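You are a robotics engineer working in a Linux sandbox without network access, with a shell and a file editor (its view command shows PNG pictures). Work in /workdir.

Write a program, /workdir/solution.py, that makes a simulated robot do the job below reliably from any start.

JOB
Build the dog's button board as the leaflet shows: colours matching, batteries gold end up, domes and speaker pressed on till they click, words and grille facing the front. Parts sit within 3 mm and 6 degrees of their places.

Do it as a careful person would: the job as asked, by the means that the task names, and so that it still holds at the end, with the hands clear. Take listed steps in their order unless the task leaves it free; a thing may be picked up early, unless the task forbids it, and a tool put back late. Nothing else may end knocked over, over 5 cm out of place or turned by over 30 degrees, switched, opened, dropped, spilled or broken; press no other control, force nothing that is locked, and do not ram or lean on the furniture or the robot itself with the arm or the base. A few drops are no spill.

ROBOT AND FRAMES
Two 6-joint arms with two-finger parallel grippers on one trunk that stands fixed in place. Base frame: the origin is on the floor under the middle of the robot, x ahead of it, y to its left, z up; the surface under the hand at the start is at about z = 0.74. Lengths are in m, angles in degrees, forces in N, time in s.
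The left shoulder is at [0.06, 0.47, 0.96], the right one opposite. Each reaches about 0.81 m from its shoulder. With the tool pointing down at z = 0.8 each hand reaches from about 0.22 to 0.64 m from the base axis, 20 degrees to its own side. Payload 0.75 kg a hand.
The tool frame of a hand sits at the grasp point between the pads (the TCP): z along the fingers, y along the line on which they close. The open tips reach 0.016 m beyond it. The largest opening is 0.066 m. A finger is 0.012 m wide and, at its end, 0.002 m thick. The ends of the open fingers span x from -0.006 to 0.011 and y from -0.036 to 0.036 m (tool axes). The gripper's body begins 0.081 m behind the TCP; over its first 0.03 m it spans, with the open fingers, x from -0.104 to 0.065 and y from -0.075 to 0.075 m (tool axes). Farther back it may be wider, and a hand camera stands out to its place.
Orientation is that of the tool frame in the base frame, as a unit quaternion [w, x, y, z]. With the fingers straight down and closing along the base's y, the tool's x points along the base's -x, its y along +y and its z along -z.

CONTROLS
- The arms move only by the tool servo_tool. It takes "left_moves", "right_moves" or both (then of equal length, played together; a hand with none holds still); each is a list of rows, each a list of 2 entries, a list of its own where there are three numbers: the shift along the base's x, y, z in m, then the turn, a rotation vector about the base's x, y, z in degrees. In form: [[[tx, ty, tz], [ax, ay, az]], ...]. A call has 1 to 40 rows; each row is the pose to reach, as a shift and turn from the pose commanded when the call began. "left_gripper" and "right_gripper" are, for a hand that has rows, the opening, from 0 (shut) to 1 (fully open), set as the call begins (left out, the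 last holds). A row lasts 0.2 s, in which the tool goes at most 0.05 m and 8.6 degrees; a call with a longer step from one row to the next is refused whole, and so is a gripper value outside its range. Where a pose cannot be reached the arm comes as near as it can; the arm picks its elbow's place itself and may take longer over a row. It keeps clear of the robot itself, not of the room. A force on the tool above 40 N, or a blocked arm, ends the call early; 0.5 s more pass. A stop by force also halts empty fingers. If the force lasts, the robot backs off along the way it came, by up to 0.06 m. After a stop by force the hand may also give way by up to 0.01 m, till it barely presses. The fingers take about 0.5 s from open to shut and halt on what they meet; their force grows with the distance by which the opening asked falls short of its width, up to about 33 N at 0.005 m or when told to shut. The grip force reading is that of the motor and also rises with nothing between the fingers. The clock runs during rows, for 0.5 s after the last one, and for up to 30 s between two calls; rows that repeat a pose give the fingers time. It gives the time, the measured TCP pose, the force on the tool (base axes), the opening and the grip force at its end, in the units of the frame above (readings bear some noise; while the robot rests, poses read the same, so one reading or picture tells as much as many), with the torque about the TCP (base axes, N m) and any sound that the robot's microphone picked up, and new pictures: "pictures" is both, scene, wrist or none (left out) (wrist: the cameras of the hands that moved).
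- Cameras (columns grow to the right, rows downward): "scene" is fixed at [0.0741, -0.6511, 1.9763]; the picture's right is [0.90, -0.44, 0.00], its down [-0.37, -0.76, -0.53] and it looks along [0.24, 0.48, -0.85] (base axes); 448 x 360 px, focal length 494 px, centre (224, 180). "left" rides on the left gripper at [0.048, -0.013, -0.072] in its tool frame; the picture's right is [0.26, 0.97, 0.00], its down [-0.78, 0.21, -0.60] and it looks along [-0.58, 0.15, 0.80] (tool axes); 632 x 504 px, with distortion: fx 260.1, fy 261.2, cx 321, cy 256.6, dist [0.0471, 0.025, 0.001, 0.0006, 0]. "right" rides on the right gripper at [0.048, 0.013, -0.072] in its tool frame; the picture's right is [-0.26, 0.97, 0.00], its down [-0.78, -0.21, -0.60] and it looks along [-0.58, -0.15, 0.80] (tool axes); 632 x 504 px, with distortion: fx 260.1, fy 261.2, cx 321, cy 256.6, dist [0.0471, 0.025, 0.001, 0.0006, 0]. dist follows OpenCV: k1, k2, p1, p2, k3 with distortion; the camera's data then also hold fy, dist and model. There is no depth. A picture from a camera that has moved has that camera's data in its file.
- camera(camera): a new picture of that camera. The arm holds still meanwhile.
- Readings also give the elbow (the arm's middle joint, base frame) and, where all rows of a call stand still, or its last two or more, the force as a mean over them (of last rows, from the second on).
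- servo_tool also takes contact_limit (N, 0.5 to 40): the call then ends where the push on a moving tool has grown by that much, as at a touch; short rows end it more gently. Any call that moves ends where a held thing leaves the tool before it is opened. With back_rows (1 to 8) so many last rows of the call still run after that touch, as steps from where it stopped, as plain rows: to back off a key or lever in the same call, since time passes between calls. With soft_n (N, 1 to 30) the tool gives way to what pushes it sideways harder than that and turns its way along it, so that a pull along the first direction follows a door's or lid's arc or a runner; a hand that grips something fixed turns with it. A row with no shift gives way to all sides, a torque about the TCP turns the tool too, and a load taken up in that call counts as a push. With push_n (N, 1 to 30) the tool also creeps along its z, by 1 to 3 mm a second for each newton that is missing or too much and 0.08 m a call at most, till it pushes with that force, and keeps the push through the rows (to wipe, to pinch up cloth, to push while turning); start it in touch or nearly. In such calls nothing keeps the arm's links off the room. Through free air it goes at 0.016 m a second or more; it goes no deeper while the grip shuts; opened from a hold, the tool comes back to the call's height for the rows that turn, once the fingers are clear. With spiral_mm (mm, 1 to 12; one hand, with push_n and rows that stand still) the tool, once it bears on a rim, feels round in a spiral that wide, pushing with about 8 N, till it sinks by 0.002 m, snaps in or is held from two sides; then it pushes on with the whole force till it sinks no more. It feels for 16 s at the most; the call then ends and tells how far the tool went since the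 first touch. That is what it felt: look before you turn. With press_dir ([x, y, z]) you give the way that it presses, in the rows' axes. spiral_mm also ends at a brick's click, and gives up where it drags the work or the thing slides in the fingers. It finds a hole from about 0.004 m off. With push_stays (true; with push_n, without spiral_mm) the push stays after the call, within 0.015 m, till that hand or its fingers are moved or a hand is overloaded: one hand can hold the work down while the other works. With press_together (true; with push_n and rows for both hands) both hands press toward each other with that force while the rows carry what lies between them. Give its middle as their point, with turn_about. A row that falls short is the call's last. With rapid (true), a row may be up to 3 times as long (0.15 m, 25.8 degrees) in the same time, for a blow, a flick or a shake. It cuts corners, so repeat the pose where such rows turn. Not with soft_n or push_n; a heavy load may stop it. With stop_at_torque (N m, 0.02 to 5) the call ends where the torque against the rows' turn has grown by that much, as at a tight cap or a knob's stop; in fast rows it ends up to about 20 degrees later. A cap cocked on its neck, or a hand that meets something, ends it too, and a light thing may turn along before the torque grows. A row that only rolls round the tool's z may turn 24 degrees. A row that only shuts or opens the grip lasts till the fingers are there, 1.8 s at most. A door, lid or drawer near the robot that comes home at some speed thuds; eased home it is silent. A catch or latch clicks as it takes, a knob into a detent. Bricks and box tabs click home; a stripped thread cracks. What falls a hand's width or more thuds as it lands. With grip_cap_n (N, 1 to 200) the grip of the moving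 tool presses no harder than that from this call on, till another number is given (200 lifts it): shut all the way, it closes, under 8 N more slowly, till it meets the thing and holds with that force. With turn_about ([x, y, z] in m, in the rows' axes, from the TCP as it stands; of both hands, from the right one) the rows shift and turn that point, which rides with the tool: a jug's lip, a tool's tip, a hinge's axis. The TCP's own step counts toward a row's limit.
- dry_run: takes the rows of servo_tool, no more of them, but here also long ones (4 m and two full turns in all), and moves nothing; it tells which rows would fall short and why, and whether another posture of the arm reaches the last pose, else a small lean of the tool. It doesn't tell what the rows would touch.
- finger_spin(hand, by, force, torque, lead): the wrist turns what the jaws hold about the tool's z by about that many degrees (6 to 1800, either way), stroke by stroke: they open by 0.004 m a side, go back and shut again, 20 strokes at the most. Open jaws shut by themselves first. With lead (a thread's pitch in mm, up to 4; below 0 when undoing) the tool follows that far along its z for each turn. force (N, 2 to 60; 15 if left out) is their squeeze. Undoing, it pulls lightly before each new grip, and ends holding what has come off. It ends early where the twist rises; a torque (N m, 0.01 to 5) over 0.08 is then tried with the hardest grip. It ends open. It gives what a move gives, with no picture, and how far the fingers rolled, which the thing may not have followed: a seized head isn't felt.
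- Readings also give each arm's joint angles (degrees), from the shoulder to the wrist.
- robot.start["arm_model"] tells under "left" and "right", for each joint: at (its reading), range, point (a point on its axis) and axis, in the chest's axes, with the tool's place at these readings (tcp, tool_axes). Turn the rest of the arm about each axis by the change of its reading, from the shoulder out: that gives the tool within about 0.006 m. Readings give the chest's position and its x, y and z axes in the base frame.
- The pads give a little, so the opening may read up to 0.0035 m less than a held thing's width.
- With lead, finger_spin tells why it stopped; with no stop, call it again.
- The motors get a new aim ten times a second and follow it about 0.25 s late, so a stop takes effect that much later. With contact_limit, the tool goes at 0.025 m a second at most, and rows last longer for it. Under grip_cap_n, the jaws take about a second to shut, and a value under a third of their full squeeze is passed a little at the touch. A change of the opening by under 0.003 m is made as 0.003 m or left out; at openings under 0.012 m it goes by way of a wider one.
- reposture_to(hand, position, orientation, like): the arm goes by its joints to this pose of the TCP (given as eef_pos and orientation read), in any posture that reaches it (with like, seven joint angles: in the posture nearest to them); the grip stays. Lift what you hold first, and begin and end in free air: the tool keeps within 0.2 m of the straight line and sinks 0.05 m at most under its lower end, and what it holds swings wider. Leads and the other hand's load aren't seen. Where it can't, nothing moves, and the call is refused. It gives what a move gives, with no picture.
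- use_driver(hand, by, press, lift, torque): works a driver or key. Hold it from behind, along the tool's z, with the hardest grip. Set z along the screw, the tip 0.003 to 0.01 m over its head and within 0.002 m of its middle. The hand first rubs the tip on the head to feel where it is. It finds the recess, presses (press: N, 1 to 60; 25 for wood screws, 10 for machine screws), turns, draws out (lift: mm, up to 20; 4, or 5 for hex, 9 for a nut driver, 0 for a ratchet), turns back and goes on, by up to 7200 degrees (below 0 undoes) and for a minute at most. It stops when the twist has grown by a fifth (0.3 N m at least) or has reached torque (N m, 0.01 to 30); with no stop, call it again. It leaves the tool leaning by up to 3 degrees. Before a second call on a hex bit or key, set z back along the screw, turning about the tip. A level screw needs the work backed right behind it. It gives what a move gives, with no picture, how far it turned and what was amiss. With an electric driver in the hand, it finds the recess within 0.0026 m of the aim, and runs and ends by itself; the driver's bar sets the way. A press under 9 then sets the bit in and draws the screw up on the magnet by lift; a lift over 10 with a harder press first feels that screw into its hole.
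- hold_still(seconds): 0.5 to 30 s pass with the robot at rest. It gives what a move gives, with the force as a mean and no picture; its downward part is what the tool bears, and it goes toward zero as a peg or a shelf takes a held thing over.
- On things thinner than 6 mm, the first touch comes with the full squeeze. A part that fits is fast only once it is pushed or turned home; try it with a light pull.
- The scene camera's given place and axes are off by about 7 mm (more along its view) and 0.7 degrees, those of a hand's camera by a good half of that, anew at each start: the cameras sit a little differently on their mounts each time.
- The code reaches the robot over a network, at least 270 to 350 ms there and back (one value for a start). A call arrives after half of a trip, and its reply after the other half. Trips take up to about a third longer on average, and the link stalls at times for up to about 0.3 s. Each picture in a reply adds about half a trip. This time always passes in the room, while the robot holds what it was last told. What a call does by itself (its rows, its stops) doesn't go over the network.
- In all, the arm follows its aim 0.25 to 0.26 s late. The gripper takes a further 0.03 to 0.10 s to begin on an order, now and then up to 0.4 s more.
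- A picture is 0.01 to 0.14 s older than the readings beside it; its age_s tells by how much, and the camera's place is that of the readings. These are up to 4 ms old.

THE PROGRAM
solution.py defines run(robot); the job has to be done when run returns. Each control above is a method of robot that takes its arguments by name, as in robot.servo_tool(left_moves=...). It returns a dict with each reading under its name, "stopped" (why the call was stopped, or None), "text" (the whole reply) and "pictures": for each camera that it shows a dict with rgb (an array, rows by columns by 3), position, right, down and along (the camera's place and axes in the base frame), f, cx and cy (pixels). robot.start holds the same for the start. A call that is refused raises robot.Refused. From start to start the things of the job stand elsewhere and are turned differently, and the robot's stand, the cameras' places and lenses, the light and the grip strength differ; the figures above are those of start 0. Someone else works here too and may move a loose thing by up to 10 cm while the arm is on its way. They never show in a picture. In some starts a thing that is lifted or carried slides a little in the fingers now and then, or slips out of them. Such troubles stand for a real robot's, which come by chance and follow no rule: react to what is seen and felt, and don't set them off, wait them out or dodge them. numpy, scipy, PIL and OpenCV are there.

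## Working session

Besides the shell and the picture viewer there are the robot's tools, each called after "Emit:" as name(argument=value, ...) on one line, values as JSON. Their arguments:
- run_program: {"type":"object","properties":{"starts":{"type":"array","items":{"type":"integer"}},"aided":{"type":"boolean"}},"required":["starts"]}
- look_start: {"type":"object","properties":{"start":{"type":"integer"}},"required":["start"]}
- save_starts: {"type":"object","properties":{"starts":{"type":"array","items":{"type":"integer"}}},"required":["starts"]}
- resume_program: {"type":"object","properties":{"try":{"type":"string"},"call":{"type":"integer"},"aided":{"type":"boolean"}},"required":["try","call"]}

Start 0 reads:
clock: 0.0
left_eef_pos: [0.3365, 0.1097, 1.031]
left_orientation: [-0.003, 0.001, 1.0, 0.006]
left_force: [0.5, 0.2, 0.0]
left_moment: [-0.02, 0.01, -0.02]
left_opening: 0.0659
left_gripper_force: 0.0
left_joint angles: [52.5, 19.7, 0.0, 68.7, 0.0, 92.4, 52.4]
left_elbow: [0.1561, 0.345, 1.2219]
right_eef_pos: [0.3172, -0.1581, 1.0421]
right_orientation: [-0.003, -0.001, 1.0, -0.004]
right_force: [-0.9, 0.9, 0.3]
right_moment: [-0.02, 0.02, -0.06]
right_opening: 0.0659
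right_gripper_force: 0.1
right_joint angles: [50.5, 9.1, 0.0, 81.9, 0.0, 89.6, 50.3]
right_elbow: [0.1282, -0.3881, 1.2472]
chest position: [0.0, -0.0, 0.9602]
chest axes: [[1.0, 0.0, 0.0], [0.0, 1.0, 0.0], [0.0, 0.0, 1.0]]
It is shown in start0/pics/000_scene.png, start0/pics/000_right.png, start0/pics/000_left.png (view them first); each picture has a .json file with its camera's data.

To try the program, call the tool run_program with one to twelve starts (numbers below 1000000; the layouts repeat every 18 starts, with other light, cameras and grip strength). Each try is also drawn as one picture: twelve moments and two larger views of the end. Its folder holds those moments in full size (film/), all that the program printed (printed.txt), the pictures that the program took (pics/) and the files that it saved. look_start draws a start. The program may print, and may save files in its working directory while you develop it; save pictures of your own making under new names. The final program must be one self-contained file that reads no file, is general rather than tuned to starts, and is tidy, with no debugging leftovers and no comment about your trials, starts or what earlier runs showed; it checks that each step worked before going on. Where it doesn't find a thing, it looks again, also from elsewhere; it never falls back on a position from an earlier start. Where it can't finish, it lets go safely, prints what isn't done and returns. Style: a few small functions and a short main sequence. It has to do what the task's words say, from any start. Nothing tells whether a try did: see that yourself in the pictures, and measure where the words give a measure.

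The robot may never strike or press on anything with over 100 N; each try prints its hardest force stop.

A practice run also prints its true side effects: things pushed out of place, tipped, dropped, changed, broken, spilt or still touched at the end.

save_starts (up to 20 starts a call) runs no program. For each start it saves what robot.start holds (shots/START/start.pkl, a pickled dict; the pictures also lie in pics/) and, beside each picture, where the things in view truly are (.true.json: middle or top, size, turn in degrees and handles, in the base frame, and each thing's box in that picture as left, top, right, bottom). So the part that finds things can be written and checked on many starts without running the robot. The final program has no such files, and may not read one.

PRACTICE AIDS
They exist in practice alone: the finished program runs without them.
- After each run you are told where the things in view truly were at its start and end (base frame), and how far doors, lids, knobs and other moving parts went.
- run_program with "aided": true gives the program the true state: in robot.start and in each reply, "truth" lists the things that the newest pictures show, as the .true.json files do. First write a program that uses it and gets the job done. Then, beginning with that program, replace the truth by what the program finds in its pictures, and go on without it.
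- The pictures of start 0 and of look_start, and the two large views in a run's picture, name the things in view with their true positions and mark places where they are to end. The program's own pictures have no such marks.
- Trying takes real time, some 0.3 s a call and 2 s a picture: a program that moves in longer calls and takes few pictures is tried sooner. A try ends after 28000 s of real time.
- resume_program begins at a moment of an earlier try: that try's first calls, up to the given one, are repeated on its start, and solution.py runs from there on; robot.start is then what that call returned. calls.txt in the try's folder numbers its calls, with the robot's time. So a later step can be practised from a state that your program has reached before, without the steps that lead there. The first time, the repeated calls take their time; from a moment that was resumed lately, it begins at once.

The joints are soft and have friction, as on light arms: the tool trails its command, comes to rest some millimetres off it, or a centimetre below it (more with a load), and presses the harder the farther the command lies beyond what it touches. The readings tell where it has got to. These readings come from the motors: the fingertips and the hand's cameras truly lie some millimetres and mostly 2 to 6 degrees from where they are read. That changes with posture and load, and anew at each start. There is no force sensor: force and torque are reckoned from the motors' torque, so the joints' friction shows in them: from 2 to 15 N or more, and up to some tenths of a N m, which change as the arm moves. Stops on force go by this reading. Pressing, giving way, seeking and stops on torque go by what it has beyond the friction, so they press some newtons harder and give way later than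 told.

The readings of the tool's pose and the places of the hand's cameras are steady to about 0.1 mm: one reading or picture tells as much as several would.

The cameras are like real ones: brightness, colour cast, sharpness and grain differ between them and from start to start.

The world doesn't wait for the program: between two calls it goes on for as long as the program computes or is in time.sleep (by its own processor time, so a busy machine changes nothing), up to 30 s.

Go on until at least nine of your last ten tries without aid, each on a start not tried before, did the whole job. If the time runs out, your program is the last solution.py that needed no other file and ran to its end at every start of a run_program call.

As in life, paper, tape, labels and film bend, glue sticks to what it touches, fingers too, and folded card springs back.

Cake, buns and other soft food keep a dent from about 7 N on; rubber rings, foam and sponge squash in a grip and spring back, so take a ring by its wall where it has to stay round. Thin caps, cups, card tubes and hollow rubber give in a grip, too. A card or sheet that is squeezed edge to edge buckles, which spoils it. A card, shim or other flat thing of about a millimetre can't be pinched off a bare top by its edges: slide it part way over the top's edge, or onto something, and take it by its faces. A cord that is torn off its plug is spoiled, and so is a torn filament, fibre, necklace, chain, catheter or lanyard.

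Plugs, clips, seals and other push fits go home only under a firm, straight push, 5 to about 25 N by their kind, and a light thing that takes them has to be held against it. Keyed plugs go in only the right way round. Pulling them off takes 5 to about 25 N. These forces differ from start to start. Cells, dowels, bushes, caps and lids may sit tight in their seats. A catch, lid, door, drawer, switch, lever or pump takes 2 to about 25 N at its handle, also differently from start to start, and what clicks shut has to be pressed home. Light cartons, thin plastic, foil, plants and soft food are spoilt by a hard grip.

```bash
cd /workdir; ls -laR . | head -50; nproc; free -g; python3 -c "import numpy, scipy, cv2, PIL; print(numpy.__version__, scipy.__version__, cv2.__version__, PIL.__version__)"; cat start0/pics/*.json
```

```text
.:
total 16
drwxr-xr-x  4 agent agent 4096 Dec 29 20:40 .
drwxr-xr-x 22 root  root  4096 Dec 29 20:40 ..
drwxr-xr-x  2 agent agent 4096 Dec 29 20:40 pics
drwxr-xr-x  3 agent agent 4096 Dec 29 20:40 start0

./pics:
total 8
drwxr-xr-x 2 agent agent 4096 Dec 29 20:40 .
drwxr-xr-x 4 agent agent 4096 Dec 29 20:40 ..

./start0:
total 12
drwxr-xr-x 3 agent agent 4096 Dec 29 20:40 .
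drwxr-xr-x 4 agent agent 4096 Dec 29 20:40 ..
drwxr-xr-x 2 agent agent 4096 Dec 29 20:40 pics

./start0/pics:
total 1304
drwxr-xr-x 2 agent agent   4096 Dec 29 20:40 .
drwxr-xr-x 3 agent agent   4096 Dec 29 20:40 ..
-rw-r--r-- 1 agent agent    273 Jan  1  1970 000_left.json
-rw-r--r-- 1 agent agent 475244 Jan  1  1970 000_left.png
-rw-r--r-- 1 agent agent    275 Jan  1  1970 000_right.json
-rw-r--r-- 1 agent agent 535768 Jan  1  1970 000_right.png
-rw-r--r-- 1 agent agent    197 Jan  1  1970 000_scene.json
-rw-r--r-- 1 agent agent 298901 Jan  1  1970 000_scene.png
2
               total        used        free      shared  buff/cache   available
Mem:               3           0           3           0           0           3
Swap:              0           0           0
2.3.5 1.16.1 4.12.0 12.3.0
{"position": [0.2885, 0.0961, 1.1051], "right": [-0.2563, 0.9665, 0.0131], "down": [0.7799, 0.1987, 0.5935], "along": [0.5711, 0.1623, -0.8047], "f": 260.1, "cx": 321.0, "cy": 256.6, "fy": 261.2, "dist": [0.0471, 0.025, 0.001, 0.0006, 0], "model": "radial", "age_s": 0.132}{"position": [0.2695, -0.1453, 1.1137], "right": [0.2522, 0.9677, -0.009], "down": [0.7797, -0.1976, 0.5942], "along": [0.5732, -0.1568, -0.8043], "f": 260.1, "cx": 321.0, "cy": 256.6, "fy": 261.2, "dist": [0.0471, 0.025, 0.001, 0.0006, 0], "model": "radial", "age_s": 0.127}{"position": [0.0741, -0.6511, 1.9763], "right": [0.897, -0.442, 0.0], "down": [-0.3737, -0.7584, -0.5341], "along": [0.2361, 0.4791, -0.8454], "f": 494.5, "cx": 224.0, "cy": 180.0, "age_s": 0.128}
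```

View /workdir/start0/pics/000_scene.png

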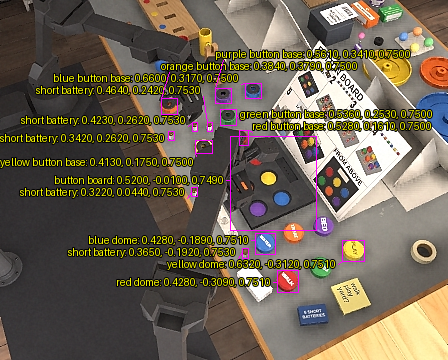

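View /workdir/start0/pics/000_right.png

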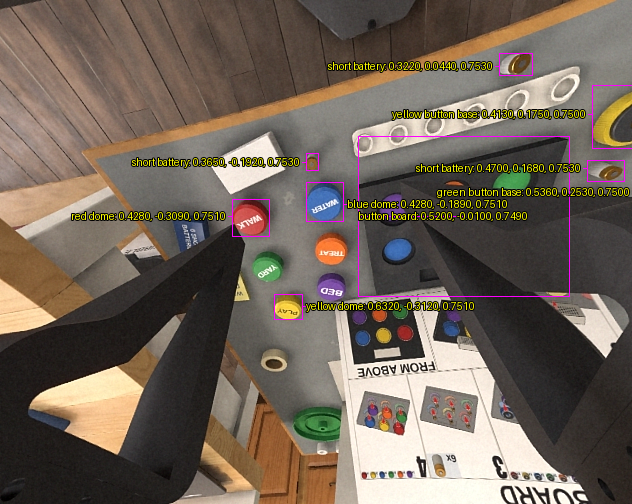

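View /workdir/start0/pics/000_left.png

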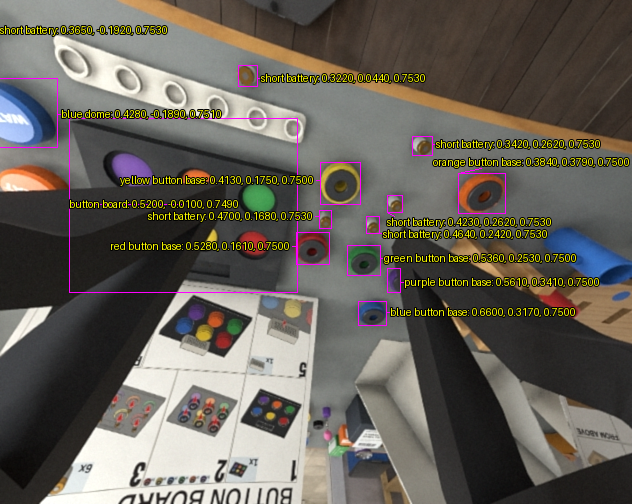

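Emit:
save_starts(starts=[0,1,2,3,4,5,6,7,8,9,10,11,12,13,14,15,16,17])

```text
shots/0: start.pkl, pics/000_scene.true.json, pics/000_right.true.json, pics/000_left.true.json
shots/1: start.pkl, pics/000_scene.true.json, pics/000_right.true.json, pics/000_left.true.json
shots/2: start.pkl, pics/000_scene.true.json, pics/000_right.true.json, pics/000_left.true.json
shots/3: start.pkl, pics/000_scene.true.json, pics/000_right.true.json, pics/000_left.true.json
shots/4: start.pkl, pics/000_scene.true.json, pics/000_right.true.json, pics/000_left.true.json
shots/5: start.pkl, pics/000_scene.true.json, pics/000_right.true.json, pics/000_left.true.json
shots/6: start.pkl, pics/000_scene.true.json, pics/000_right.true.json, pics/000_left.true.json
shots/7: start.pkl, pics/000_scene.true.json, pics/000_right.true.json, pics/000_left.true.json
shots/8: start.pkl, pics/000_scene.true.json, pics/000_right.true.json, pics/000_left.true.json
shots/9: start.pkl, pics/000_scene.true.json, pics/000_right.true.json, pics/000_left.true.json
shots/10: start.pkl, pics/000_scene.true.json, pics/000_right.true.json, pics/000_left.true.json
shots/11: start.pkl, pics/000_scene.true.json, pics/000_right.true.json, pics/000_left.true.json
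shots/12: start.pkl, pics/000_scene.true.json, pics/000_right.true.json, pics/000_left.true.json
shots/13: start.pkl, pics/000_scene.true.json, pics/000_right.true.json, pics/000_left.true.json
shots/14: start.pkl, pics/000_scene.true.json, pics/000_right.true.json, pics/000_left.true.json
shots/15: start.pkl, pics/000_scene.true.json, pics/000_right.true.json, pics/000_left.true.json
shots/16: start.pkl, pics/000_scene.true.json, pics/000_right.true.json, pics/000_left.true.json
shots/17: start.pkl, pics/000_scene.true.json, pics/000_right.true.json, pics/000_left.true.json
```

```bash
cd /workdir; ls -R shots/0; cat shots/0/pics/000_scene.true.json; echo; cat shots/0/pics/000_left.true.json; echo; cat shots/0/pics/000_right.true.json; python3 -c "
import pickle
s=pickle.load(open('shots/0/start.pkl','rb'))
for k,v in s.items():
    if k=='pictures':
        for c,p in v.items(): print(c,{a:(b if a!='rgb' else b.shape) for a,b in p.items()})
    else: print(k,repr(v))
"
```

```text
shots/0:
pics
start.pkl

shots/0/pics:
000_left.json
000_left.png
000_left.true.json
000_right.json
000_right.png
000_right.true.json
000_scene.json
000_scene.png
000_scene.true.json
{"time_s": 0.0, "things": [{"name": "button board", "centre": [0.52, -0.01, 0.749], "size": [0.25, 0.21, 0.018], "yaw": -90.0, "tilt": 0, "foot_top_z": [0.74, 0.758], "box": [230, 136, 316, 230]}, {"name": "red button base", "centre": [0.528, 0.161, 0.75], "size": [0.054, 0.054, 0.021], "yaw": -83.0, "tilt": 0, "foot_top_z": [0.74, 0.761], "box": [239, 130, 248, 145]}, {"name": "short battery", "centre": [0.423, 0.262, 0.753], "size": [0.016, 0.016, 0.027], "yaw": 5.0, "tilt": 0, "foot_top_z": [0.74, 0.767], "box": [192, 122, 197, 131]}, {"name": "yellow button base", "centre": [0.413, 0.175, 0.75], "size": [0.054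, 0.054, 0.021], "yaw": -7.0, "tilt": 0, "foot_top_z": [0.74, 0.761], "box": [195, 140, 212, 153]}, {"name": "short battery", "centre": [0.322, 0.044, 0.753], "size": [0.016, 0.016, 0.027], "yaw": -102.0, "tilt": 0, "foot_top_z": [0.74, 0.767], "box": [191, 187, 197, 196]}, {"name": "blue button base", "centre": [0.66, 0.317, 0.75], "size": [0.054, 0.054, 0.021], "yaw": -119.0, "tilt": 0, "foot_top_z": [0.74, 0.761], "box": [245, 83, 261, 98]}, {"name": "short battery", "centre": [0.464, 0.242, 0.753], "size": [0.016, 0.016, 0.027], "yaw": -163.0, "tilt": 0, "foot_top_z": [0.74, 0.767], "box": [207, 122, 212, 131]}, {"name": "green button base", "centre": [0.536, 0.253, 0.75], "size": [0.054, 0.054, 0.021], "yaw": -150.0, "tilt": 0, "foot_top_z": [0.74, 0.761], "box": [220, 109, 236, 125]}, {"name": "short battery", "centre": [0.342, 0.262, 0.753], "size": [0.016, 0.016, 0.027], "yaw": -103.0, "tilt": 0, "foot_top_z": [0.74, 0.767], "box": [168, 131, 174, 140]}, {"name": "orange button base", "centre": [0.384, 0.379, 0.75], "size": [0.054, 0.054, 0.021], "yaw": 113.0, "tilt": 0, "foot_top_z": [0.74, 0.761], "box": [161, 98, 177, 114]}, {"name": "short battery", "centre": [0.47, 0.168, 0.753], "size": [0.016, 0.016, 0.027], "yaw": -21.0, "tilt": 0, "foot_top_z": [0.74, 0.767]}, {"name": "purple button base", "centre": [0.561, 0.341, 0.75], "size": [0.054, 0.054, 0.021], "yaw": -2.0, "tilt": 0, "foot_top_z": [0.74, 0.761], "box": [215, 88, 231, 103]}, {"name": "short battery", "centre": [0.365, -0.192, 0.753], "size": [0.016, 0.016, 0.027], "yaw": 132.0, "tilt": 0, "foot_top_z": [0.74, 0.767], "box": [242, 248, 248, 258]}, {"name": "red dome", "centre": [0.428, -0.309, 0.751], "size": [0.054, 0.054, 0.022], "yaw": -78.0, "tilt": 0, "foot_top_z": [0.74, 0.762], "box": [277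, 270, 298, 292]}, {"name": "yellow dome", "centre": [0.632, -0.312, 0.751], "size": [0.054, 0.054, 0.022], "yaw": -115.0, "tilt": 0, "foot_top_z": [0.74, 0.762], "box": [342, 240, 364, 261]}, {"name": "blue dome", "centre": [0.428, -0.189, 0.751], "size": [0.054, 0.054, 0.022], "yaw": -79.0, "tilt": 0, "foot_top_z": [0.74, 0.762], "box": [255, 233, 275, 254]}]}
{"time_s": 0.0, "things": [{"name": "button board", "centre": [0.52, -0.01, 0.749], "size": [0.25, 0.21, 0.018], "yaw": -90.0, "tilt": 0, "foot_top_z": [0.74, 0.758], "box": [69, 118, 297, 292]}, {"name": "red button base", "centre": [0.528, 0.161, 0.75], "size": [0.054, 0.054, 0.021], "yaw": -83.0, "tilt": 0, "foot_top_z": [0.74, 0.761], "box": [296, 232, 329, 264]}, {"name": "short battery", "centre": [0.423, 0.262, 0.753], "size": [0.016, 0.016, 0.027], "yaw": 5.0, "tilt": 0, "foot_top_z": [0.74, 0.767], "box": [387, 195, 402, 212]}, {"name": "yellow button base", "centre": [0.413, 0.175, 0.75], "size": [0.054, 0.054, 0.021], "yaw": -7.0, "tilt": 0, "foot_top_z": [0.74, 0.761], "box": [320, 162, 360, 204]}, {"name": "short battery", "centre": [0.322, 0.044, 0.753], "size": [0.016, 0.016, 0.027], "yaw": -102.0, "tilt": 0, "foot_top_z": [0.74, 0.767], "box": [238, 65, 257, 86]}, {"name": "blue button base", "centre": [0.66, 0.317, 0.75], "size": [0.054, 0.054, 0.021], "yaw": -119.0, "tilt": 0, "foot_top_z": [0.74, 0.761], "box": [358, 301, 386, 325]}, {"name": "short battery", "centre": [0.464, 0.242, 0.753], "size": [0.016, 0.016, 0.027], "yaw": -163.0, "tilt": 0, "foot_top_z": [0.74, 0.767], "box": [366, 216, 379, 233]}, {"name": "green button base", "centre": [0.536, 0.253, 0.75], "size": [0.054, 0.054, 0.021], "yaw": -150.0, "tilt": 0, "foot_top_z": [0.74, 0.761], "box": [347, 245, 380, 275]}, {"name": "short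 battery", "centre": [0.342, 0.262, 0.753], "size": [0.016, 0.016, 0.027], "yaw": -103.0, "tilt": 0, "foot_top_z": [0.74, 0.767], "box": [412, 136, 432, 155]}, {"name": "orange button base", "centre": [0.384, 0.379, 0.75], "size": [0.054, 0.054, 0.021], "yaw": 113.0, "tilt": 0, "foot_top_z": [0.74, 0.761], "box": [458, 173, 505, 213]}, {"name": "short battery", "centre": [0.47, 0.168, 0.753], "size": [0.016, 0.016, 0.027], "yaw": -21.0, "tilt": 0, "foot_top_z": [0.74, 0.767], "box": [319, 210, 331, 228]}, {"name": "purple button base", "centre": [0.561, 0.341, 0.75], "size": [0.054, 0.054, 0.021], "yaw": -2.0, "tilt": 0, "foot_top_z": [0.74, 0.761], "box": [387, 268, 400, 292]}, {"name": "short battery", "centre": [0.365, -0.192, 0.753], "size": [0.016, 0.016, 0.027], "yaw": 132.0, "tilt": 0, "foot_top_z": [0.74, 0.767], "box": [-40, 17, -11, 45]}, {"name": "red dome", "centre": [0.428, -0.309, 0.751], "size": [0.054, 0.054, 0.022], "yaw": -78.0, "tilt": 0, "foot_top_z": [0.74, 0.762]}, {"name": "yellow dome", "centre": [0.632, -0.312, 0.751], "size": [0.054, 0.054, 0.022], "yaw": -115.0, "tilt": 0, "foot_top_z": [0.74, 0.762]}, {"name": "blue dome", "centre": [0.428, -0.189, 0.751], "size": [0.054, 0.054, 0.022], "yaw": -79.0, "tilt": 0, "foot_top_z": [0.74, 0.762], "box": [-29, 78, 57, 147]}]}
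{"time_s": 0.0, "things": [{"name": "button board", "centre": [0.52, -0.01, 0.749], "size": [0.25, 0.21, 0.018], "yaw": -90.0, "tilt": 0, "foot_top_z": [0.74, 0.758], "box": [358, 136, 569, 296]}, {"name": "red button base", "centre": [0.528, 0.161, 0.75], "size": [0.054, 0.054, 0.021], "yaw": -83.0, "tilt": 0, "foot_top_z": [0.74, 0.761]}, {"name": "short battery", "centre": [0.423, 0.262, 0.753], "size": [0.016, 0.016, 0.027], "yaw": 5.0, "tilt": 0, "foot_top_z": [0.74, 0.767]}, {"name": "yellow button base", "centre": [0.413, 0.175, 0.75], "size": [0.054, 0.054, 0.021], "yaw": -7.0, "tilt": 0, "foot_top_z": [0.74, 0.761], "box": [592, 85, 672, 148]}, {"name": "short battery", "centre": [0.322, 0.044, 0.753], "size": [0.016, 0.016, 0.027], "yaw": -102.0, "tilt": 0, "foot_top_z": [0.74, 0.767], "box": [499, 53, 532, 75]}, {"name": "blue button base", "centre": [0.66, 0.317, 0.75], "size": [0.054, 0.054, 0.021], "yaw": -119.0, "tilt": 0, "foot_top_z": [0.74, 0.761]}, {"name": "short battery", "centre": [0.464, 0.242, 0.753], "size": [0.016, 0.016, 0.027], "yaw": -163.0, "tilt": 0, "foot_top_z": [0.74, 0.767]}, {"name": "green button base", "centre": [0.536, 0.253, 0.75], "size": [0.054, 0.054, 0.021], "yaw": -150.0, "tilt": 0, "foot_top_z": [0.74, 0.761], "box": [638, 183, 662, 197]}, {"name": "short battery", "centre": [0.342, 0.262, 0.753], "size": [0.016, 0.016, 0.027], "yaw": -103.0, "tilt": 0, "foot_top_z": [0.74, 0.767]}, {"name": "orange button base", "centre": [0.384, 0.379, 0.75], "size": [0.054, 0.054, 0.021], "yaw": 113.0, "tilt": 0, "foot_top_z": [0.74, 0.761]}, {"name": "short battery", "centre": [0.47, 0.168, 0.753], "size": [0.016, 0.016, 0.027], "yaw": -21.0, "tilt": 0, "foot_top_z": [0.74, 0.767], "box": [587, 160, 624, 181]}, {"name": "purple button base",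 "centre": [0.561, 0.341, 0.75], "size": [0.054, 0.054, 0.021], "yaw": -2.0, "tilt": 0, "foot_top_z": [0.74, 0.761]}, {"name": "short battery", "centre": [0.365, -0.192, 0.753], "size": [0.016, 0.016, 0.027], "yaw": 132.0, "tilt": 0, "foot_top_z": [0.74, 0.767], "box": [306, 153, 318, 170]}, {"name": "red dome", "centre": [0.428, -0.309, 0.751], "size": [0.054, 0.054, 0.022], "yaw": -78.0, "tilt": 0, "foot_top_z": [0.74, 0.762], "box": [232, 199, 269, 236]}, {"name": "yellow dome", "centre": [0.632, -0.312, 0.751], "size": [0.054, 0.054, 0.022], "yaw": -115.0, "tilt": 0, "foot_top_z": [0.74, 0.762], "box": [274, 294, 302, 319]}, {"name": "blue dome", "centre": [0.428, -0.189, 0.751], "size": [0.054, 0.054, 0.022], "yaw": -79.0, "tilt": 0, "foot_top_z": [0.74, 0.762], "box": [306, 182, 343, 221]}]}stopped None
text 'clock: 0.0\nleft_eef_pos: [0.3365, 0.1097, 1.031]\nleft_orientation: [-0.003, 0.001, 1.0, 0.006]\nleft_force: [0.5, 0.2, 0.0]\nleft_moment: [-0.02, 0.01, -0.02]\nleft_opening: 0.0659\nleft_gripper_force: 0.0\nleft_joint angles: [52.5, 19.7, 0.0, 68.7, 0.0, 92.4, 52.4]\nleft_elbow: [0.1561, 0.345, 1.2219]\nright_eef_pos: [0.3172, -0.1581, 1.0421]\nright_orientation: [-0.003, -0.001, 1.0, -0.004]\nright_force: [-0.9, 0.9, 0.3]\nright_moment: [-0.02, 0.02, -0.06]\nright_opening: 0.0659\nright_gripper_force: 0.1\nright_joint angles: [50.5, 9.1, 0.0, 81.9, 0.0, 89.6, 50.3]\nright_elbow: [0.1282, -0.3881, 1.2472]\nchest position: [0.0, -0.0, 0.9602]\nchest axes: [[1.0, 0.0, 0.0], [0.0, 1.0, 0.0], [0.0, 0.0, 1.0]]'
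clock 0.0
left_eef_pos [0.3365, 0.1097, 1.031]
left_orientation [-0.003, 0.001, 1.0, 0.006]
left_force [0.5, 0.2, 0.0]
left_moment [-0.02, 0.01, -0.02]
left_opening 0.0659
left_gripper_force 0.0
left_joint angles [52.5, 19.7, 0.0, 68.7, 0.0, 92.4, 52.4]
left_elbow [0.1561, 0.345, 1.2219]
right_eef_pos [0.3172, -0.1581, 1.0421]
right_orientation [-0.003, -0.001, 1.0, -0.004]
right_force [-0.9, 0.9, 0.3]
right_moment [-0.02, 0.02, -0.06]
right_opening 0.0659
right_gripper_force 0.1
right_joint angles [50.5, 9.1, 0.0, 81.9, 0.0, 89.6, 50.3]
right_elbow [0.1282, -0.3881, 1.2472]
chest position [0.0, -0.0, 0.9602]
chest axes [[1.0, 0.0, 0.0], [0.0, 1.0, 0.0], [0.0, 0.0, 1.0]]
scene {'position': array([ 0.0741, -0.6511,  1.9763]), 'right': array([ 0.897, -0.442,  0.   ]), 'down': array([-0.3737, -0.7584, -0.5341]), 'along': array([ 0.2361,  0.4791, -0.8454]), 'f': 494.5, 'cx': 224.0, 'cy': 180.0, 'age_s': 0.128, 'rgb': (360, 448, 3)}
right {'position': array([ 0.2695, -0.1453,  1.1137]), 'right': array([ 0.2522,  0.9677, -0.009 ]), 'down': array([ 0.7797, -0.1976,  0.5942]), 'along': array([ 0.5732, -0.1568, -0.8043]), 'f': 260.1, 'cx': 321.0, 'cy': 256.6, 'fy': 261.2, 'dist': array([0.0471, 0.025 , 0.001 , 0.0006, 0.    ]), 'model': 'radial', 'age_s': 0.127, 'rgb': (504, 632, 3)}
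left {'position': array([0.2885, 0.0961, 1.1051]), 'right': array([-0.2563,  0.9665,  0.0131]), 'down': array([0.7799, 0.1987, 0.5935]), 'along': array([ 0.5711,  0.1623, -0.8047]), 'f': 260.1, 'cx': 321.0, 'cy': 256.6, 'fy': 261.2, 'dist': array([0.0471, 0.025 , 0.001 , 0.0006, 0.    ]), 'model': 'radial', 'age_s': 0.132, 'rgb': (504, 632, 3)}
arm_model {'left': {'at': [52.5, 19.69, 0.0, 68.73, -0.04, 92.41, 52.36], 'range': [[-175.0, 175.0], [-104.0, 70.0], [0.0, 0.0], [2.0, 178.0], [-175.0, 175.0], [-105.0, 126.0], [-175.0, 175.0]], 'point': [[0.06, 0.47, -0.0481], [0.06, 0.47, 0.0], [0.06, 0.47, 0.0], [0.1557, 0.3453, 0.2624], [0.2774, 0.1867, 0.2679], [0.3383, 0.1074, 0.2707], [0.3374, 0.1087, 0.1659]], 'axis': [[0.0, 0.0, -1.0], [0.7933, 0.6088, 0.0], [0.0, 0.0, 0.0], [0.7933, 0.6088, 0.0], [-0.6086, 0.793, -0.0276], [0.7933, 0.6088, 0.0006], [0.0083, -0.0119, 0.9999]], 'slides': [False, False, False, False, False, False, False], 'tcp': [0.3367, 0.1098, 0.071], 'tool_axes': [[-1.0, 0.0016, 0.0076], [0.0017, 0.9999, 0.0119], [-0.0075, 0.0119, -0.9999]]}, 'right': {'at': [50.47, 9.1, 0.0, 81.87, 0.0, 89.62, 50.31], 'range': [[-175.0, 175.0], [-104.0, 70.0], [0.0, 0.0], [2.0, 178.0], [-175.0, 175.0], [-105.0, 126.0], [-175.0, 175.0]], 'point': [[0.06, -0.47, -0.048], [0.06, -0.47, 0.0], [0.06, -0.47, 0.0], [0.1276, -0.3881, 0.2868], [0.2549, -0.2338, 0.2834], [0.3185, -0.1567, 0.2818], [0.3178, -0.1575, 0.177]], 'axis': [[0.0, 0.0, 1.0], [-0.7713, 0.6364, 0.0], [0.0, 0.0, 0.0], [-0.7713, 0.6364, 0.0], [0.6363, 0.7712, -0.0168], [-0.7713, 0.6364, 0.0001], [-0.0066, -0.0079, -0.9999]], 'slides': [False, False, False, False, False, False, False], 'tcp': [0.3173, -0.1583, 0.082], 'tool_axes': [[-1.0, -0.002, 0.0058], [-0.0021, 1.0, -0.0079], [-0.0058, -0.0079, -1.0]]}}
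```

```bash
cd /workdir; mkdir -p tmp; cat > tmp/v.py <<'E'
import sys, cv2, numpy as np
# usage: v.py out scale cols file[:x0,y0,x1,y1] ...
out=sys.argv[1]; s=float(sys.argv[2]); cols=int(sys.argv[3])
ims=[]
for a in sys.argv[4:]:
    if ':' in a:
        f,b=a.split(':'); b=list(map(int,b.split(',')))
        im=cv2.imread(f)[b[1]:b[3],b[0]:b[2]]
    else: im=cv2.imread(a)
    ims.append(cv2.resize(im,None,fx=s,fy=s,interpolation=cv2.INTER_CUBIC if s>=1 else cv2.INTER_AREA))
h=max(i.shape[0] for i in ims); w=max(i.shape[1] for i in ims)
rows=(len(ims)+cols-1)//cols
o=np.zeros((rows*h,cols*w,3),np.uint8)
for k,i in enumerate(ims):
    o[k//cols*h:k//cols*h+i.shape[0],k%cols*w:k%cols*w+i.shape[1]]=i
cv2.imwrite(out,o)
E
python3 tmp/v.py tmp/a.png 3 1 shots/0/pics/000_scene.png
python3 tmp/v.py tmp/b.png 2 1 shots/0/pics/000_right.png
python3 tmp/v.py tmp/c.png 2 1 shots/0/pics/000_left.png
```

```text
(no output)
```

View /workdir/tmp/a.png

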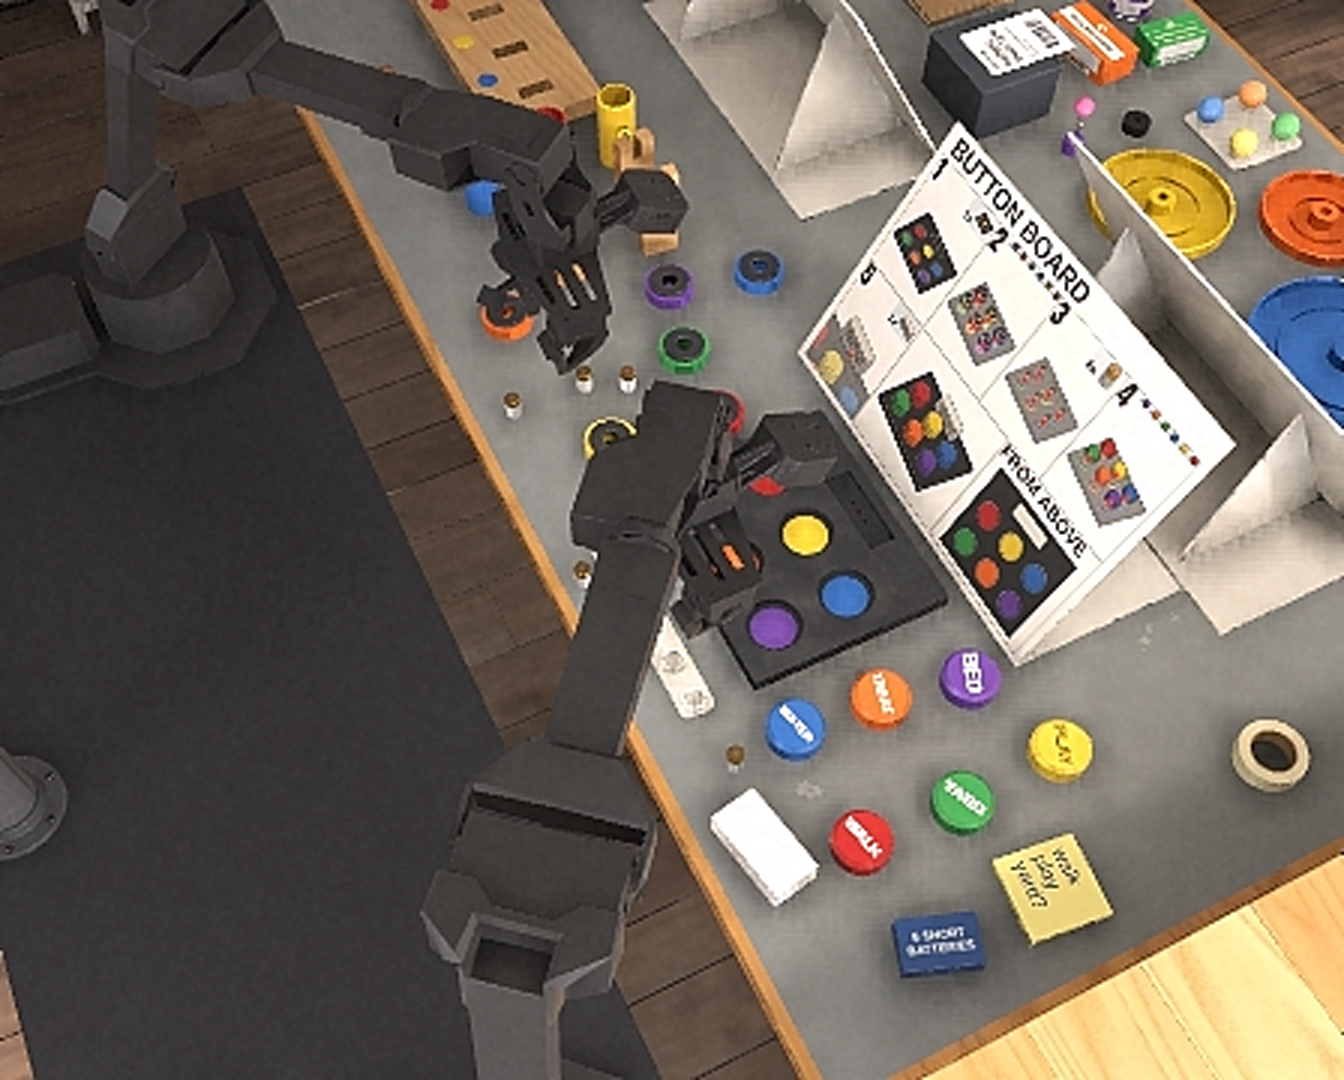

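View /workdir/tmp/b.png

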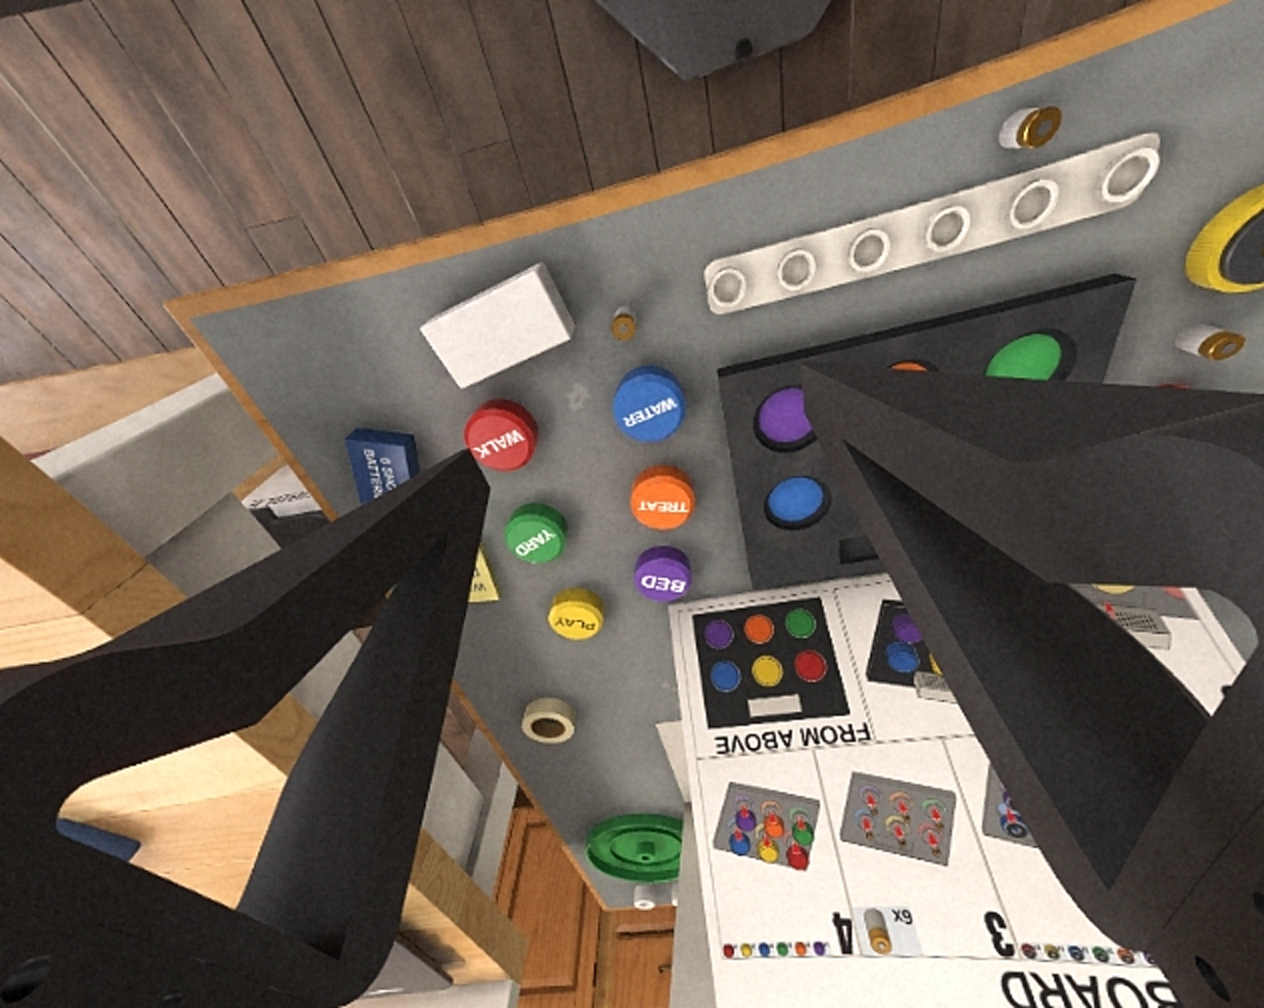

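View /workdir/tmp/c.png

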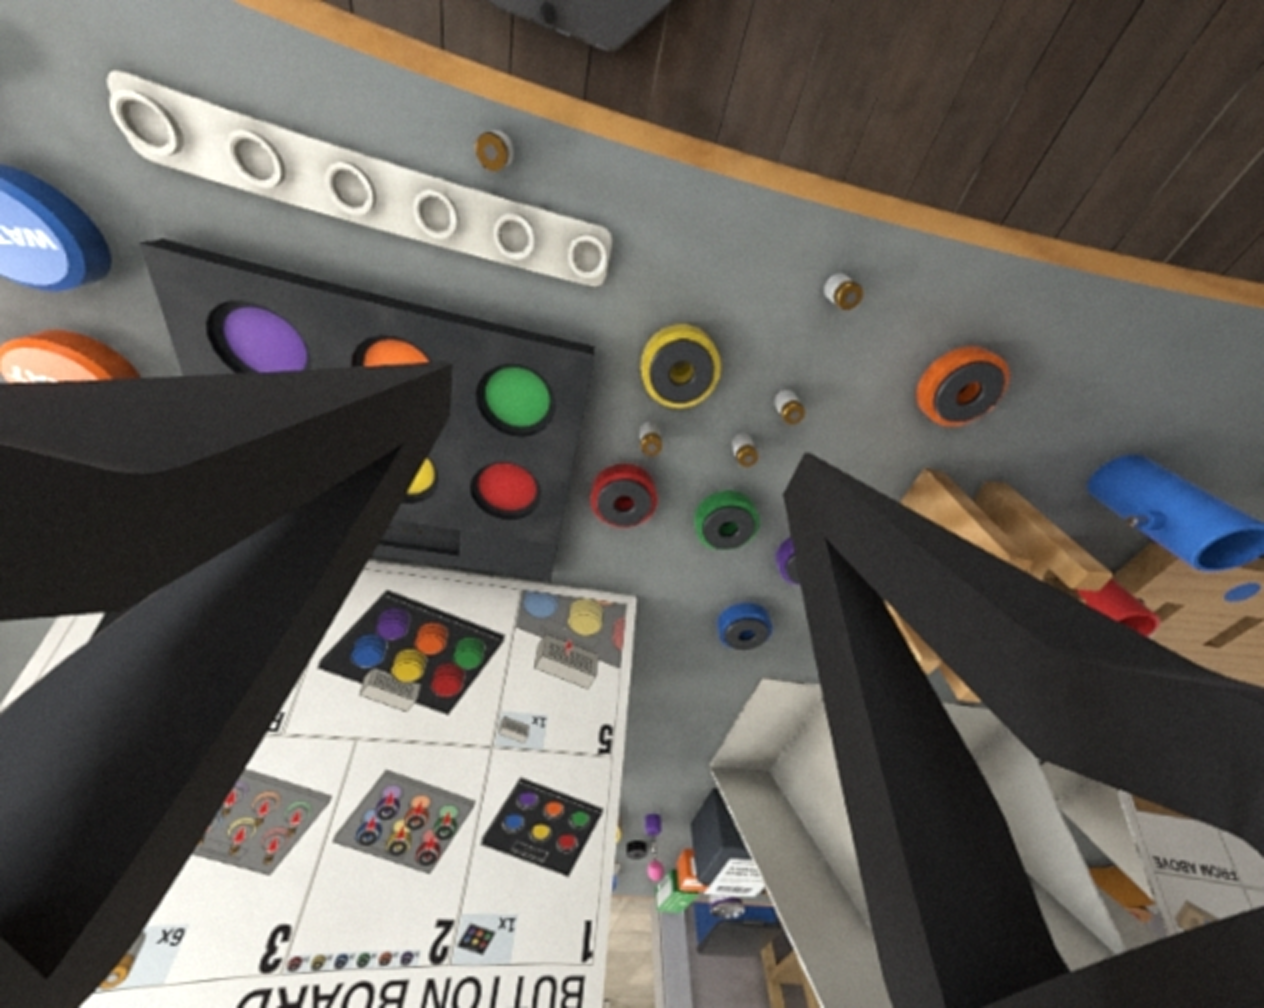

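```bash
cd /workdir; python3 tmp/v.py tmp/a.png 1.4 3 $(for i in 0 1 2 3 4 5 6 7 8; do echo shots/$i/pics/000_scene.png; done); python3 tmp/v.py tmp/b.png 1.4 3 $(for i in 9 10 11 12 13 14 15 16 17; do echo shots/$i/pics/000_scene.png; done)
python3 - <<'E'
import json,pickle
for i in range(18):
    t=json.load(open(f'shots/{i}/pics/000_scene.true.json'))['things']
    s=pickle.load(open(f'shots/{i}/start.pkl','rb'))
    print(i,len(t),s['left_eef_pos'],s['right_eef_pos'],s['chest position'], s['pictures']['scene']['position'])
    for x in t: print('   ',x['name'],x['centre'],x['size'],x['yaw'],x['tilt']) if i<4 or 'board' in x['name'] or 'speak' in x['name'] else None
E
```

```text
0 16 [0.3365, 0.1097, 1.031] [0.3172, -0.1581, 1.0421] [0.0, -0.0, 0.9602] [ 0.0741 -0.6511  1.9763]
    button board [0.52, -0.01, 0.749] [0.25, 0.21, 0.018] -90.0 0
    red button base [0.528, 0.161, 0.75] [0.054, 0.054, 0.021] -83.0 0
    short battery [0.423, 0.262, 0.753] [0.016, 0.016, 0.027] 5.0 0
    yellow button base [0.413, 0.175, 0.75] [0.054, 0.054, 0.021] -7.0 0
    short battery [0.322, 0.044, 0.753] [0.016, 0.016, 0.027] -102.0 0
    blue button base [0.66, 0.317, 0.75] [0.054, 0.054, 0.021] -119.0 0
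    short battery [0.464, 0.242, 0.753] [0.016, 0.016, 0.027] -163.0 0
    green button base [0.536, 0.253, 0.75] [0.054, 0.054, 0.021] -150.0 0
    short battery [0.342, 0.262, 0.753] [0.016, 0.016, 0.027] -103.0 0
    orange button base [0.384, 0.379, 0.75] [0.054, 0.054, 0.021] 113.0 0
    short battery [0.47, 0.168, 0.753] [0.016, 0.016, 0.027] -21.0 0
    purple button base [0.561, 0.341, 0.75] [0.054, 0.054, 0.021] -2.0 0
    short battery [0.365, -0.192, 0.753] [0.016, 0.016, 0.027] 132.0 0
    red dome [0.428, -0.309, 0.751] [0.054, 0.054, 0.022] -78.0 0
    yellow dome [0.632, -0.312, 0.751] [0.054, 0.054, 0.022] -115.0 0
    blue dome [0.428, -0.189, 0.751] [0.054, 0.054, 0.022] -79.0 0
1 16 [0.3866, 0.2375, 1.0253] [0.3397, -0.1001, 1.0177] [-0.0, 0.0001, 0.9598] [0.0082 1.2235 1.5346]
    button board [0.499, 0.133, 0.749] [0.25, 0.21, 0.018] -90.0 0
    red button base [0.59, 0.305, 0.75] [0.054, 0.054, 0.021] -83.0 0
    short battery [0.343, 0.296, 0.753] [0.016, 0.016, 0.027] 146.0 0
    yellow button base [0.462, 0.328, 0.75] [0.054, 0.054, 0.021] 111.0 0
    short battery [0.308, 0.132, 0.753] [0.016, 0.016, 0.027] 49.0 0
    blue button base [0.588, 0.39, 0.75] [0.054, 0.054, 0.021] 15.0 0
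    short battery [0.35, 0.351, 0.753] [0.016, 0.016, 0.027] 110.0 0
    green button base [0.489, 0.445, 0.75] [0.054, 0.054, 0.021] 135.0 0
    short battery [0.31, -0.016, 0.753] [0.016, 0.016, 0.027] 26.0 0
    orange button base [0.579, 0.48, 0.75] [0.054, 0.054, 0.021] -161.0 0
    short battery [0.329, -0.166, 0.753] [0.016, 0.016, 0.027] 156.0 0
    purple button base [0.379, 0.443, 0.75] [0.054, 0.054, 0.021] -1.0 0
    short battery [0.323, 0.093, 0.753] [0.016, 0.016, 0.027] 145.0 0
    red dome [0.431, -0.131, 0.751] [0.054, 0.054, 0.022] -79.0 0
    yellow dome [0.605, -0.167, 0.751] [0.054, 0.054, 0.022] -88.0 0
    blue dome [0.428, -0.047, 0.751] [0.054, 0.054, 0.022] -88.0 0
2 16 [0.3784, 0.1782, 0.9937] [0.3351, -0.1133, 1.0485] [-0.0002, 0.0, 0.96] [0.0186 0.7766 1.4164]
    button board [0.501, 0.083, 0.749] [0.25, 0.21, 0.018] -91.0 0
    red button base [0.591, 0.268, 0.75] [0.054, 0.054, 0.021] -88.0 0
    short battery [0.317, 0.314, 0.753] [0.016, 0.016, 0.027] 93.0 0
    yellow button base [0.407, 0.283, 0.75] [0.054, 0.054, 0.021] 134.0 0
    short battery [0.559, 0.428, 0.753] [0.016, 0.016, 0.027] 106.0 0
    blue button base [0.768, 0.365, 0.75] [0.054, 0.054, 0.021] 60.0 0
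    short battery [0.313, 0.145, 0.753] [0.016, 0.016, 0.027] 177.0 0
    green button base [0.493, 0.263, 0.75] [0.054, 0.054, 0.021] -83.0 0
    short battery [0.303, 0.078, 0.753] [0.016, 0.016, 0.027] -134.0 0
    orange button base [0.595, 0.355, 0.75] [0.054, 0.054, 0.021] 132.0 0
    short battery [0.377, -0.199, 0.753] [0.016, 0.016, 0.027] 3.0 0
    purple button base [0.398, 0.402, 0.75] [0.054, 0.054, 0.021] -166.0 0
    short battery [0.319, -0.239, 0.753] [0.016, 0.016, 0.027] -137.0 0
    red dome [0.436, -0.183, 0.751] [0.054, 0.054, 0.022] -70.0 0
    yellow dome [0.621, -0.2, 0.751] [0.054, 0.054, 0.022] -104.0 0
    blue dome [0.428, -0.097, 0.751] [0.054, 0.054, 0.022] -80.0 0
3 16 [0.3234, 0.1447, 1.0196] [0.3238, -0.1437, 1.0619] [-0.0, -0.0, 0.9599] [-0.0823  0.731   1.9524]
    button board [0.405, 0.094, 0.749] [0.25, 0.21, 0.018] -89.0 0
    red button base [0.241, 0.332, 0.75] [0.054, 0.054, 0.021] -115.0 0
    short battery [0.418, 0.335, 0.753] [0.016, 0.016, 0.027] 8.0 0
    yellow button base [0.394, 0.271, 0.75] [0.054, 0.054, 0.021] -89.0 0
    short battery [0.258, 0.268, 0.753] [0.016, 0.016, 0.027] 64.0 0
    blue button base [0.637, 0.383, 0.75] [0.054, 0.054, 0.021] 69.0 0
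    short battery [0.216, -0.046, 0.753] [0.016, 0.016, 0.027] -36.0 0
    green button base [0.493, 0.437, 0.75] [0.054, 0.054, 0.021] 111.0 0
    short battery [0.357, -0.217, 0.753] [0.016, 0.016, 0.027] -92.0 0
    orange button base [0.276, 0.485, 0.75] [0.054, 0.054, 0.021] -162.0 0
    short battery [0.206, -0.162, 0.753] [0.016, 0.016, 0.027] 171.0 0
    purple button base [0.327, 0.378, 0.75] [0.054, 0.054, 0.021] -113.0 0
    short battery [0.312, -0.066, 0.753] [0.016, 0.016, 0.027] -100.0 0
    red dome [0.297, -0.216, 0.751] [0.054, 0.054, 0.022] -80.0 0
    yellow dome [0.551, -0.203, 0.751] [0.054, 0.054, 0.022] -96.0 0
    blue dome [0.328, -0.129, 0.751] [0.054, 0.054, 0.022] -75.0 0
4 16 [0.4165, 0.2903, 1.0375] [0.2792, -0.0766, 1.0332] [-0.0001, 0.0001, 0.9599] [ 0.0798 -0.5477  1.9415]
    button board [0.57, 0.09, 0.749] [0.25, 0.21, 0.018] -90.0 0
5 16 [0.3554, 0.2212, 1.051] [0.2806, -0.0729, 1.0699] [0.0, -0.0001, 0.9598] [ 0.0782 -0.3371  1.698 ]
    button board [0.42, 0.14, 0.749] [0.25, 0.21, 0.018] -90.0 0
6 16 [0.3518, 0.226, 1.03] [0.2786, -0.0805, 1.0417] [0.0, -0.0002, 0.9599] [0.0217 1.111  1.6734]
    button board [0.52, 0.14, 0.749] [0.25, 0.21, 0.018] -90.0 0
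7 16 [0.4682, 0.3366, 0.9997] [0.3428, -0.0878, 1.0358] [0.0001, -0.0002, 0.96] [-0.0512  1.1574  1.5376]
    button board [0.52, 0.14, 0.749] [0.25, 0.21, 0.018] -90.0 0
8 16 [0.3516, 0.2257, 1.0071] [0.2795, -0.077, 1.065] [-0.0002, 0.0001, 0.96] [ 0.0428 -0.5667  1.9279]
    button board [0.511, 0.136, 0.749] [0.25, 0.21, 0.018] -89.0 0
9 16 [0.4484, 0.3731, 0.9995] [0.3446, -0.0785, 0.974] [0.0001, 0.0, 0.9599] [ 0.0084 -0.5521  1.8865]
    button board [0.57, 0.09, 0.749] [0.25, 0.21, 0.018] -90.0 0
10 16 [0.3164, 0.1589, 1.0293] [0.2786, -0.0793, 1.0668] [0.0002, 0.0, 0.9599] [-0.0479  0.6765  1.9825]
    button board [0.521, 0.031, 0.749] [0.25, 0.21, 0.018] -91.0 0
11 16 [0.406, 0.2226, 0.9986] [0.3703, -0.1939, 1.0012] [0.0, 0.0003, 0.9601] [-0.2391 -0.7149  1.8013]
    button board [0.466, -0.005, 0.749] [0.25, 0.21, 0.018] -89.0 0
12 16 [0.385, 0.3886, 1.0536] [0.3512, -0.0427, 0.9784] [0.0001, 0.0001, 0.96] [ 0.05   -0.1004  2.0856]
    button board [0.52, 0.14, 0.749] [0.25, 0.21, 0.018] -90.0 0
13 16 [0.2785, 0.0802, 1.0762] [0.3745, -0.1859, 1.0099] [0.0001, -0.0, 0.96] [0.2065 0.6322 1.5999]
    button board [0.52, 0.04, 0.749] [0.25, 0.21, 0.018] -90.0 0
14 16 [0.3685, 0.1972, 1.0105] [0.2772, -0.0852, 1.058] [-0.0001, -0.0, 0.9601] [0.0858 0.187  1.8012]
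    button board [0.459, 0.088, 0.749] [0.25, 0.21, 0.018] -89.0 0
15 16 [0.4013, 0.3491, 1.0339] [0.288, -0.0327, 1.0811] [0.0001, 0.0001, 0.9599] [ 0.1509 -0.1103  1.8234]
    button board [0.468, 0.102, 0.749] [0.25, 0.21, 0.018] -93.0 0
16 16 [0.332, 0.1222, 1.0037] [0.3239, -0.1426, 1.0111] [0.0001, -0.0002, 0.9601] [-0.1893  1.019   1.538 ]
    button board [0.52, 0.047, 0.749] [0.25, 0.21, 0.018] -92.0 0
17 16 [0.3473, 0.0689, 0.9774] [0.3403, -0.2438, 1.0372] [0.0, 0.0, 0.9599] [-0.2834  0.9874  1.6105]
    button board [0.42, 0.04, 0.749] [0.25, 0.21, 0.018] -90.0 0
```

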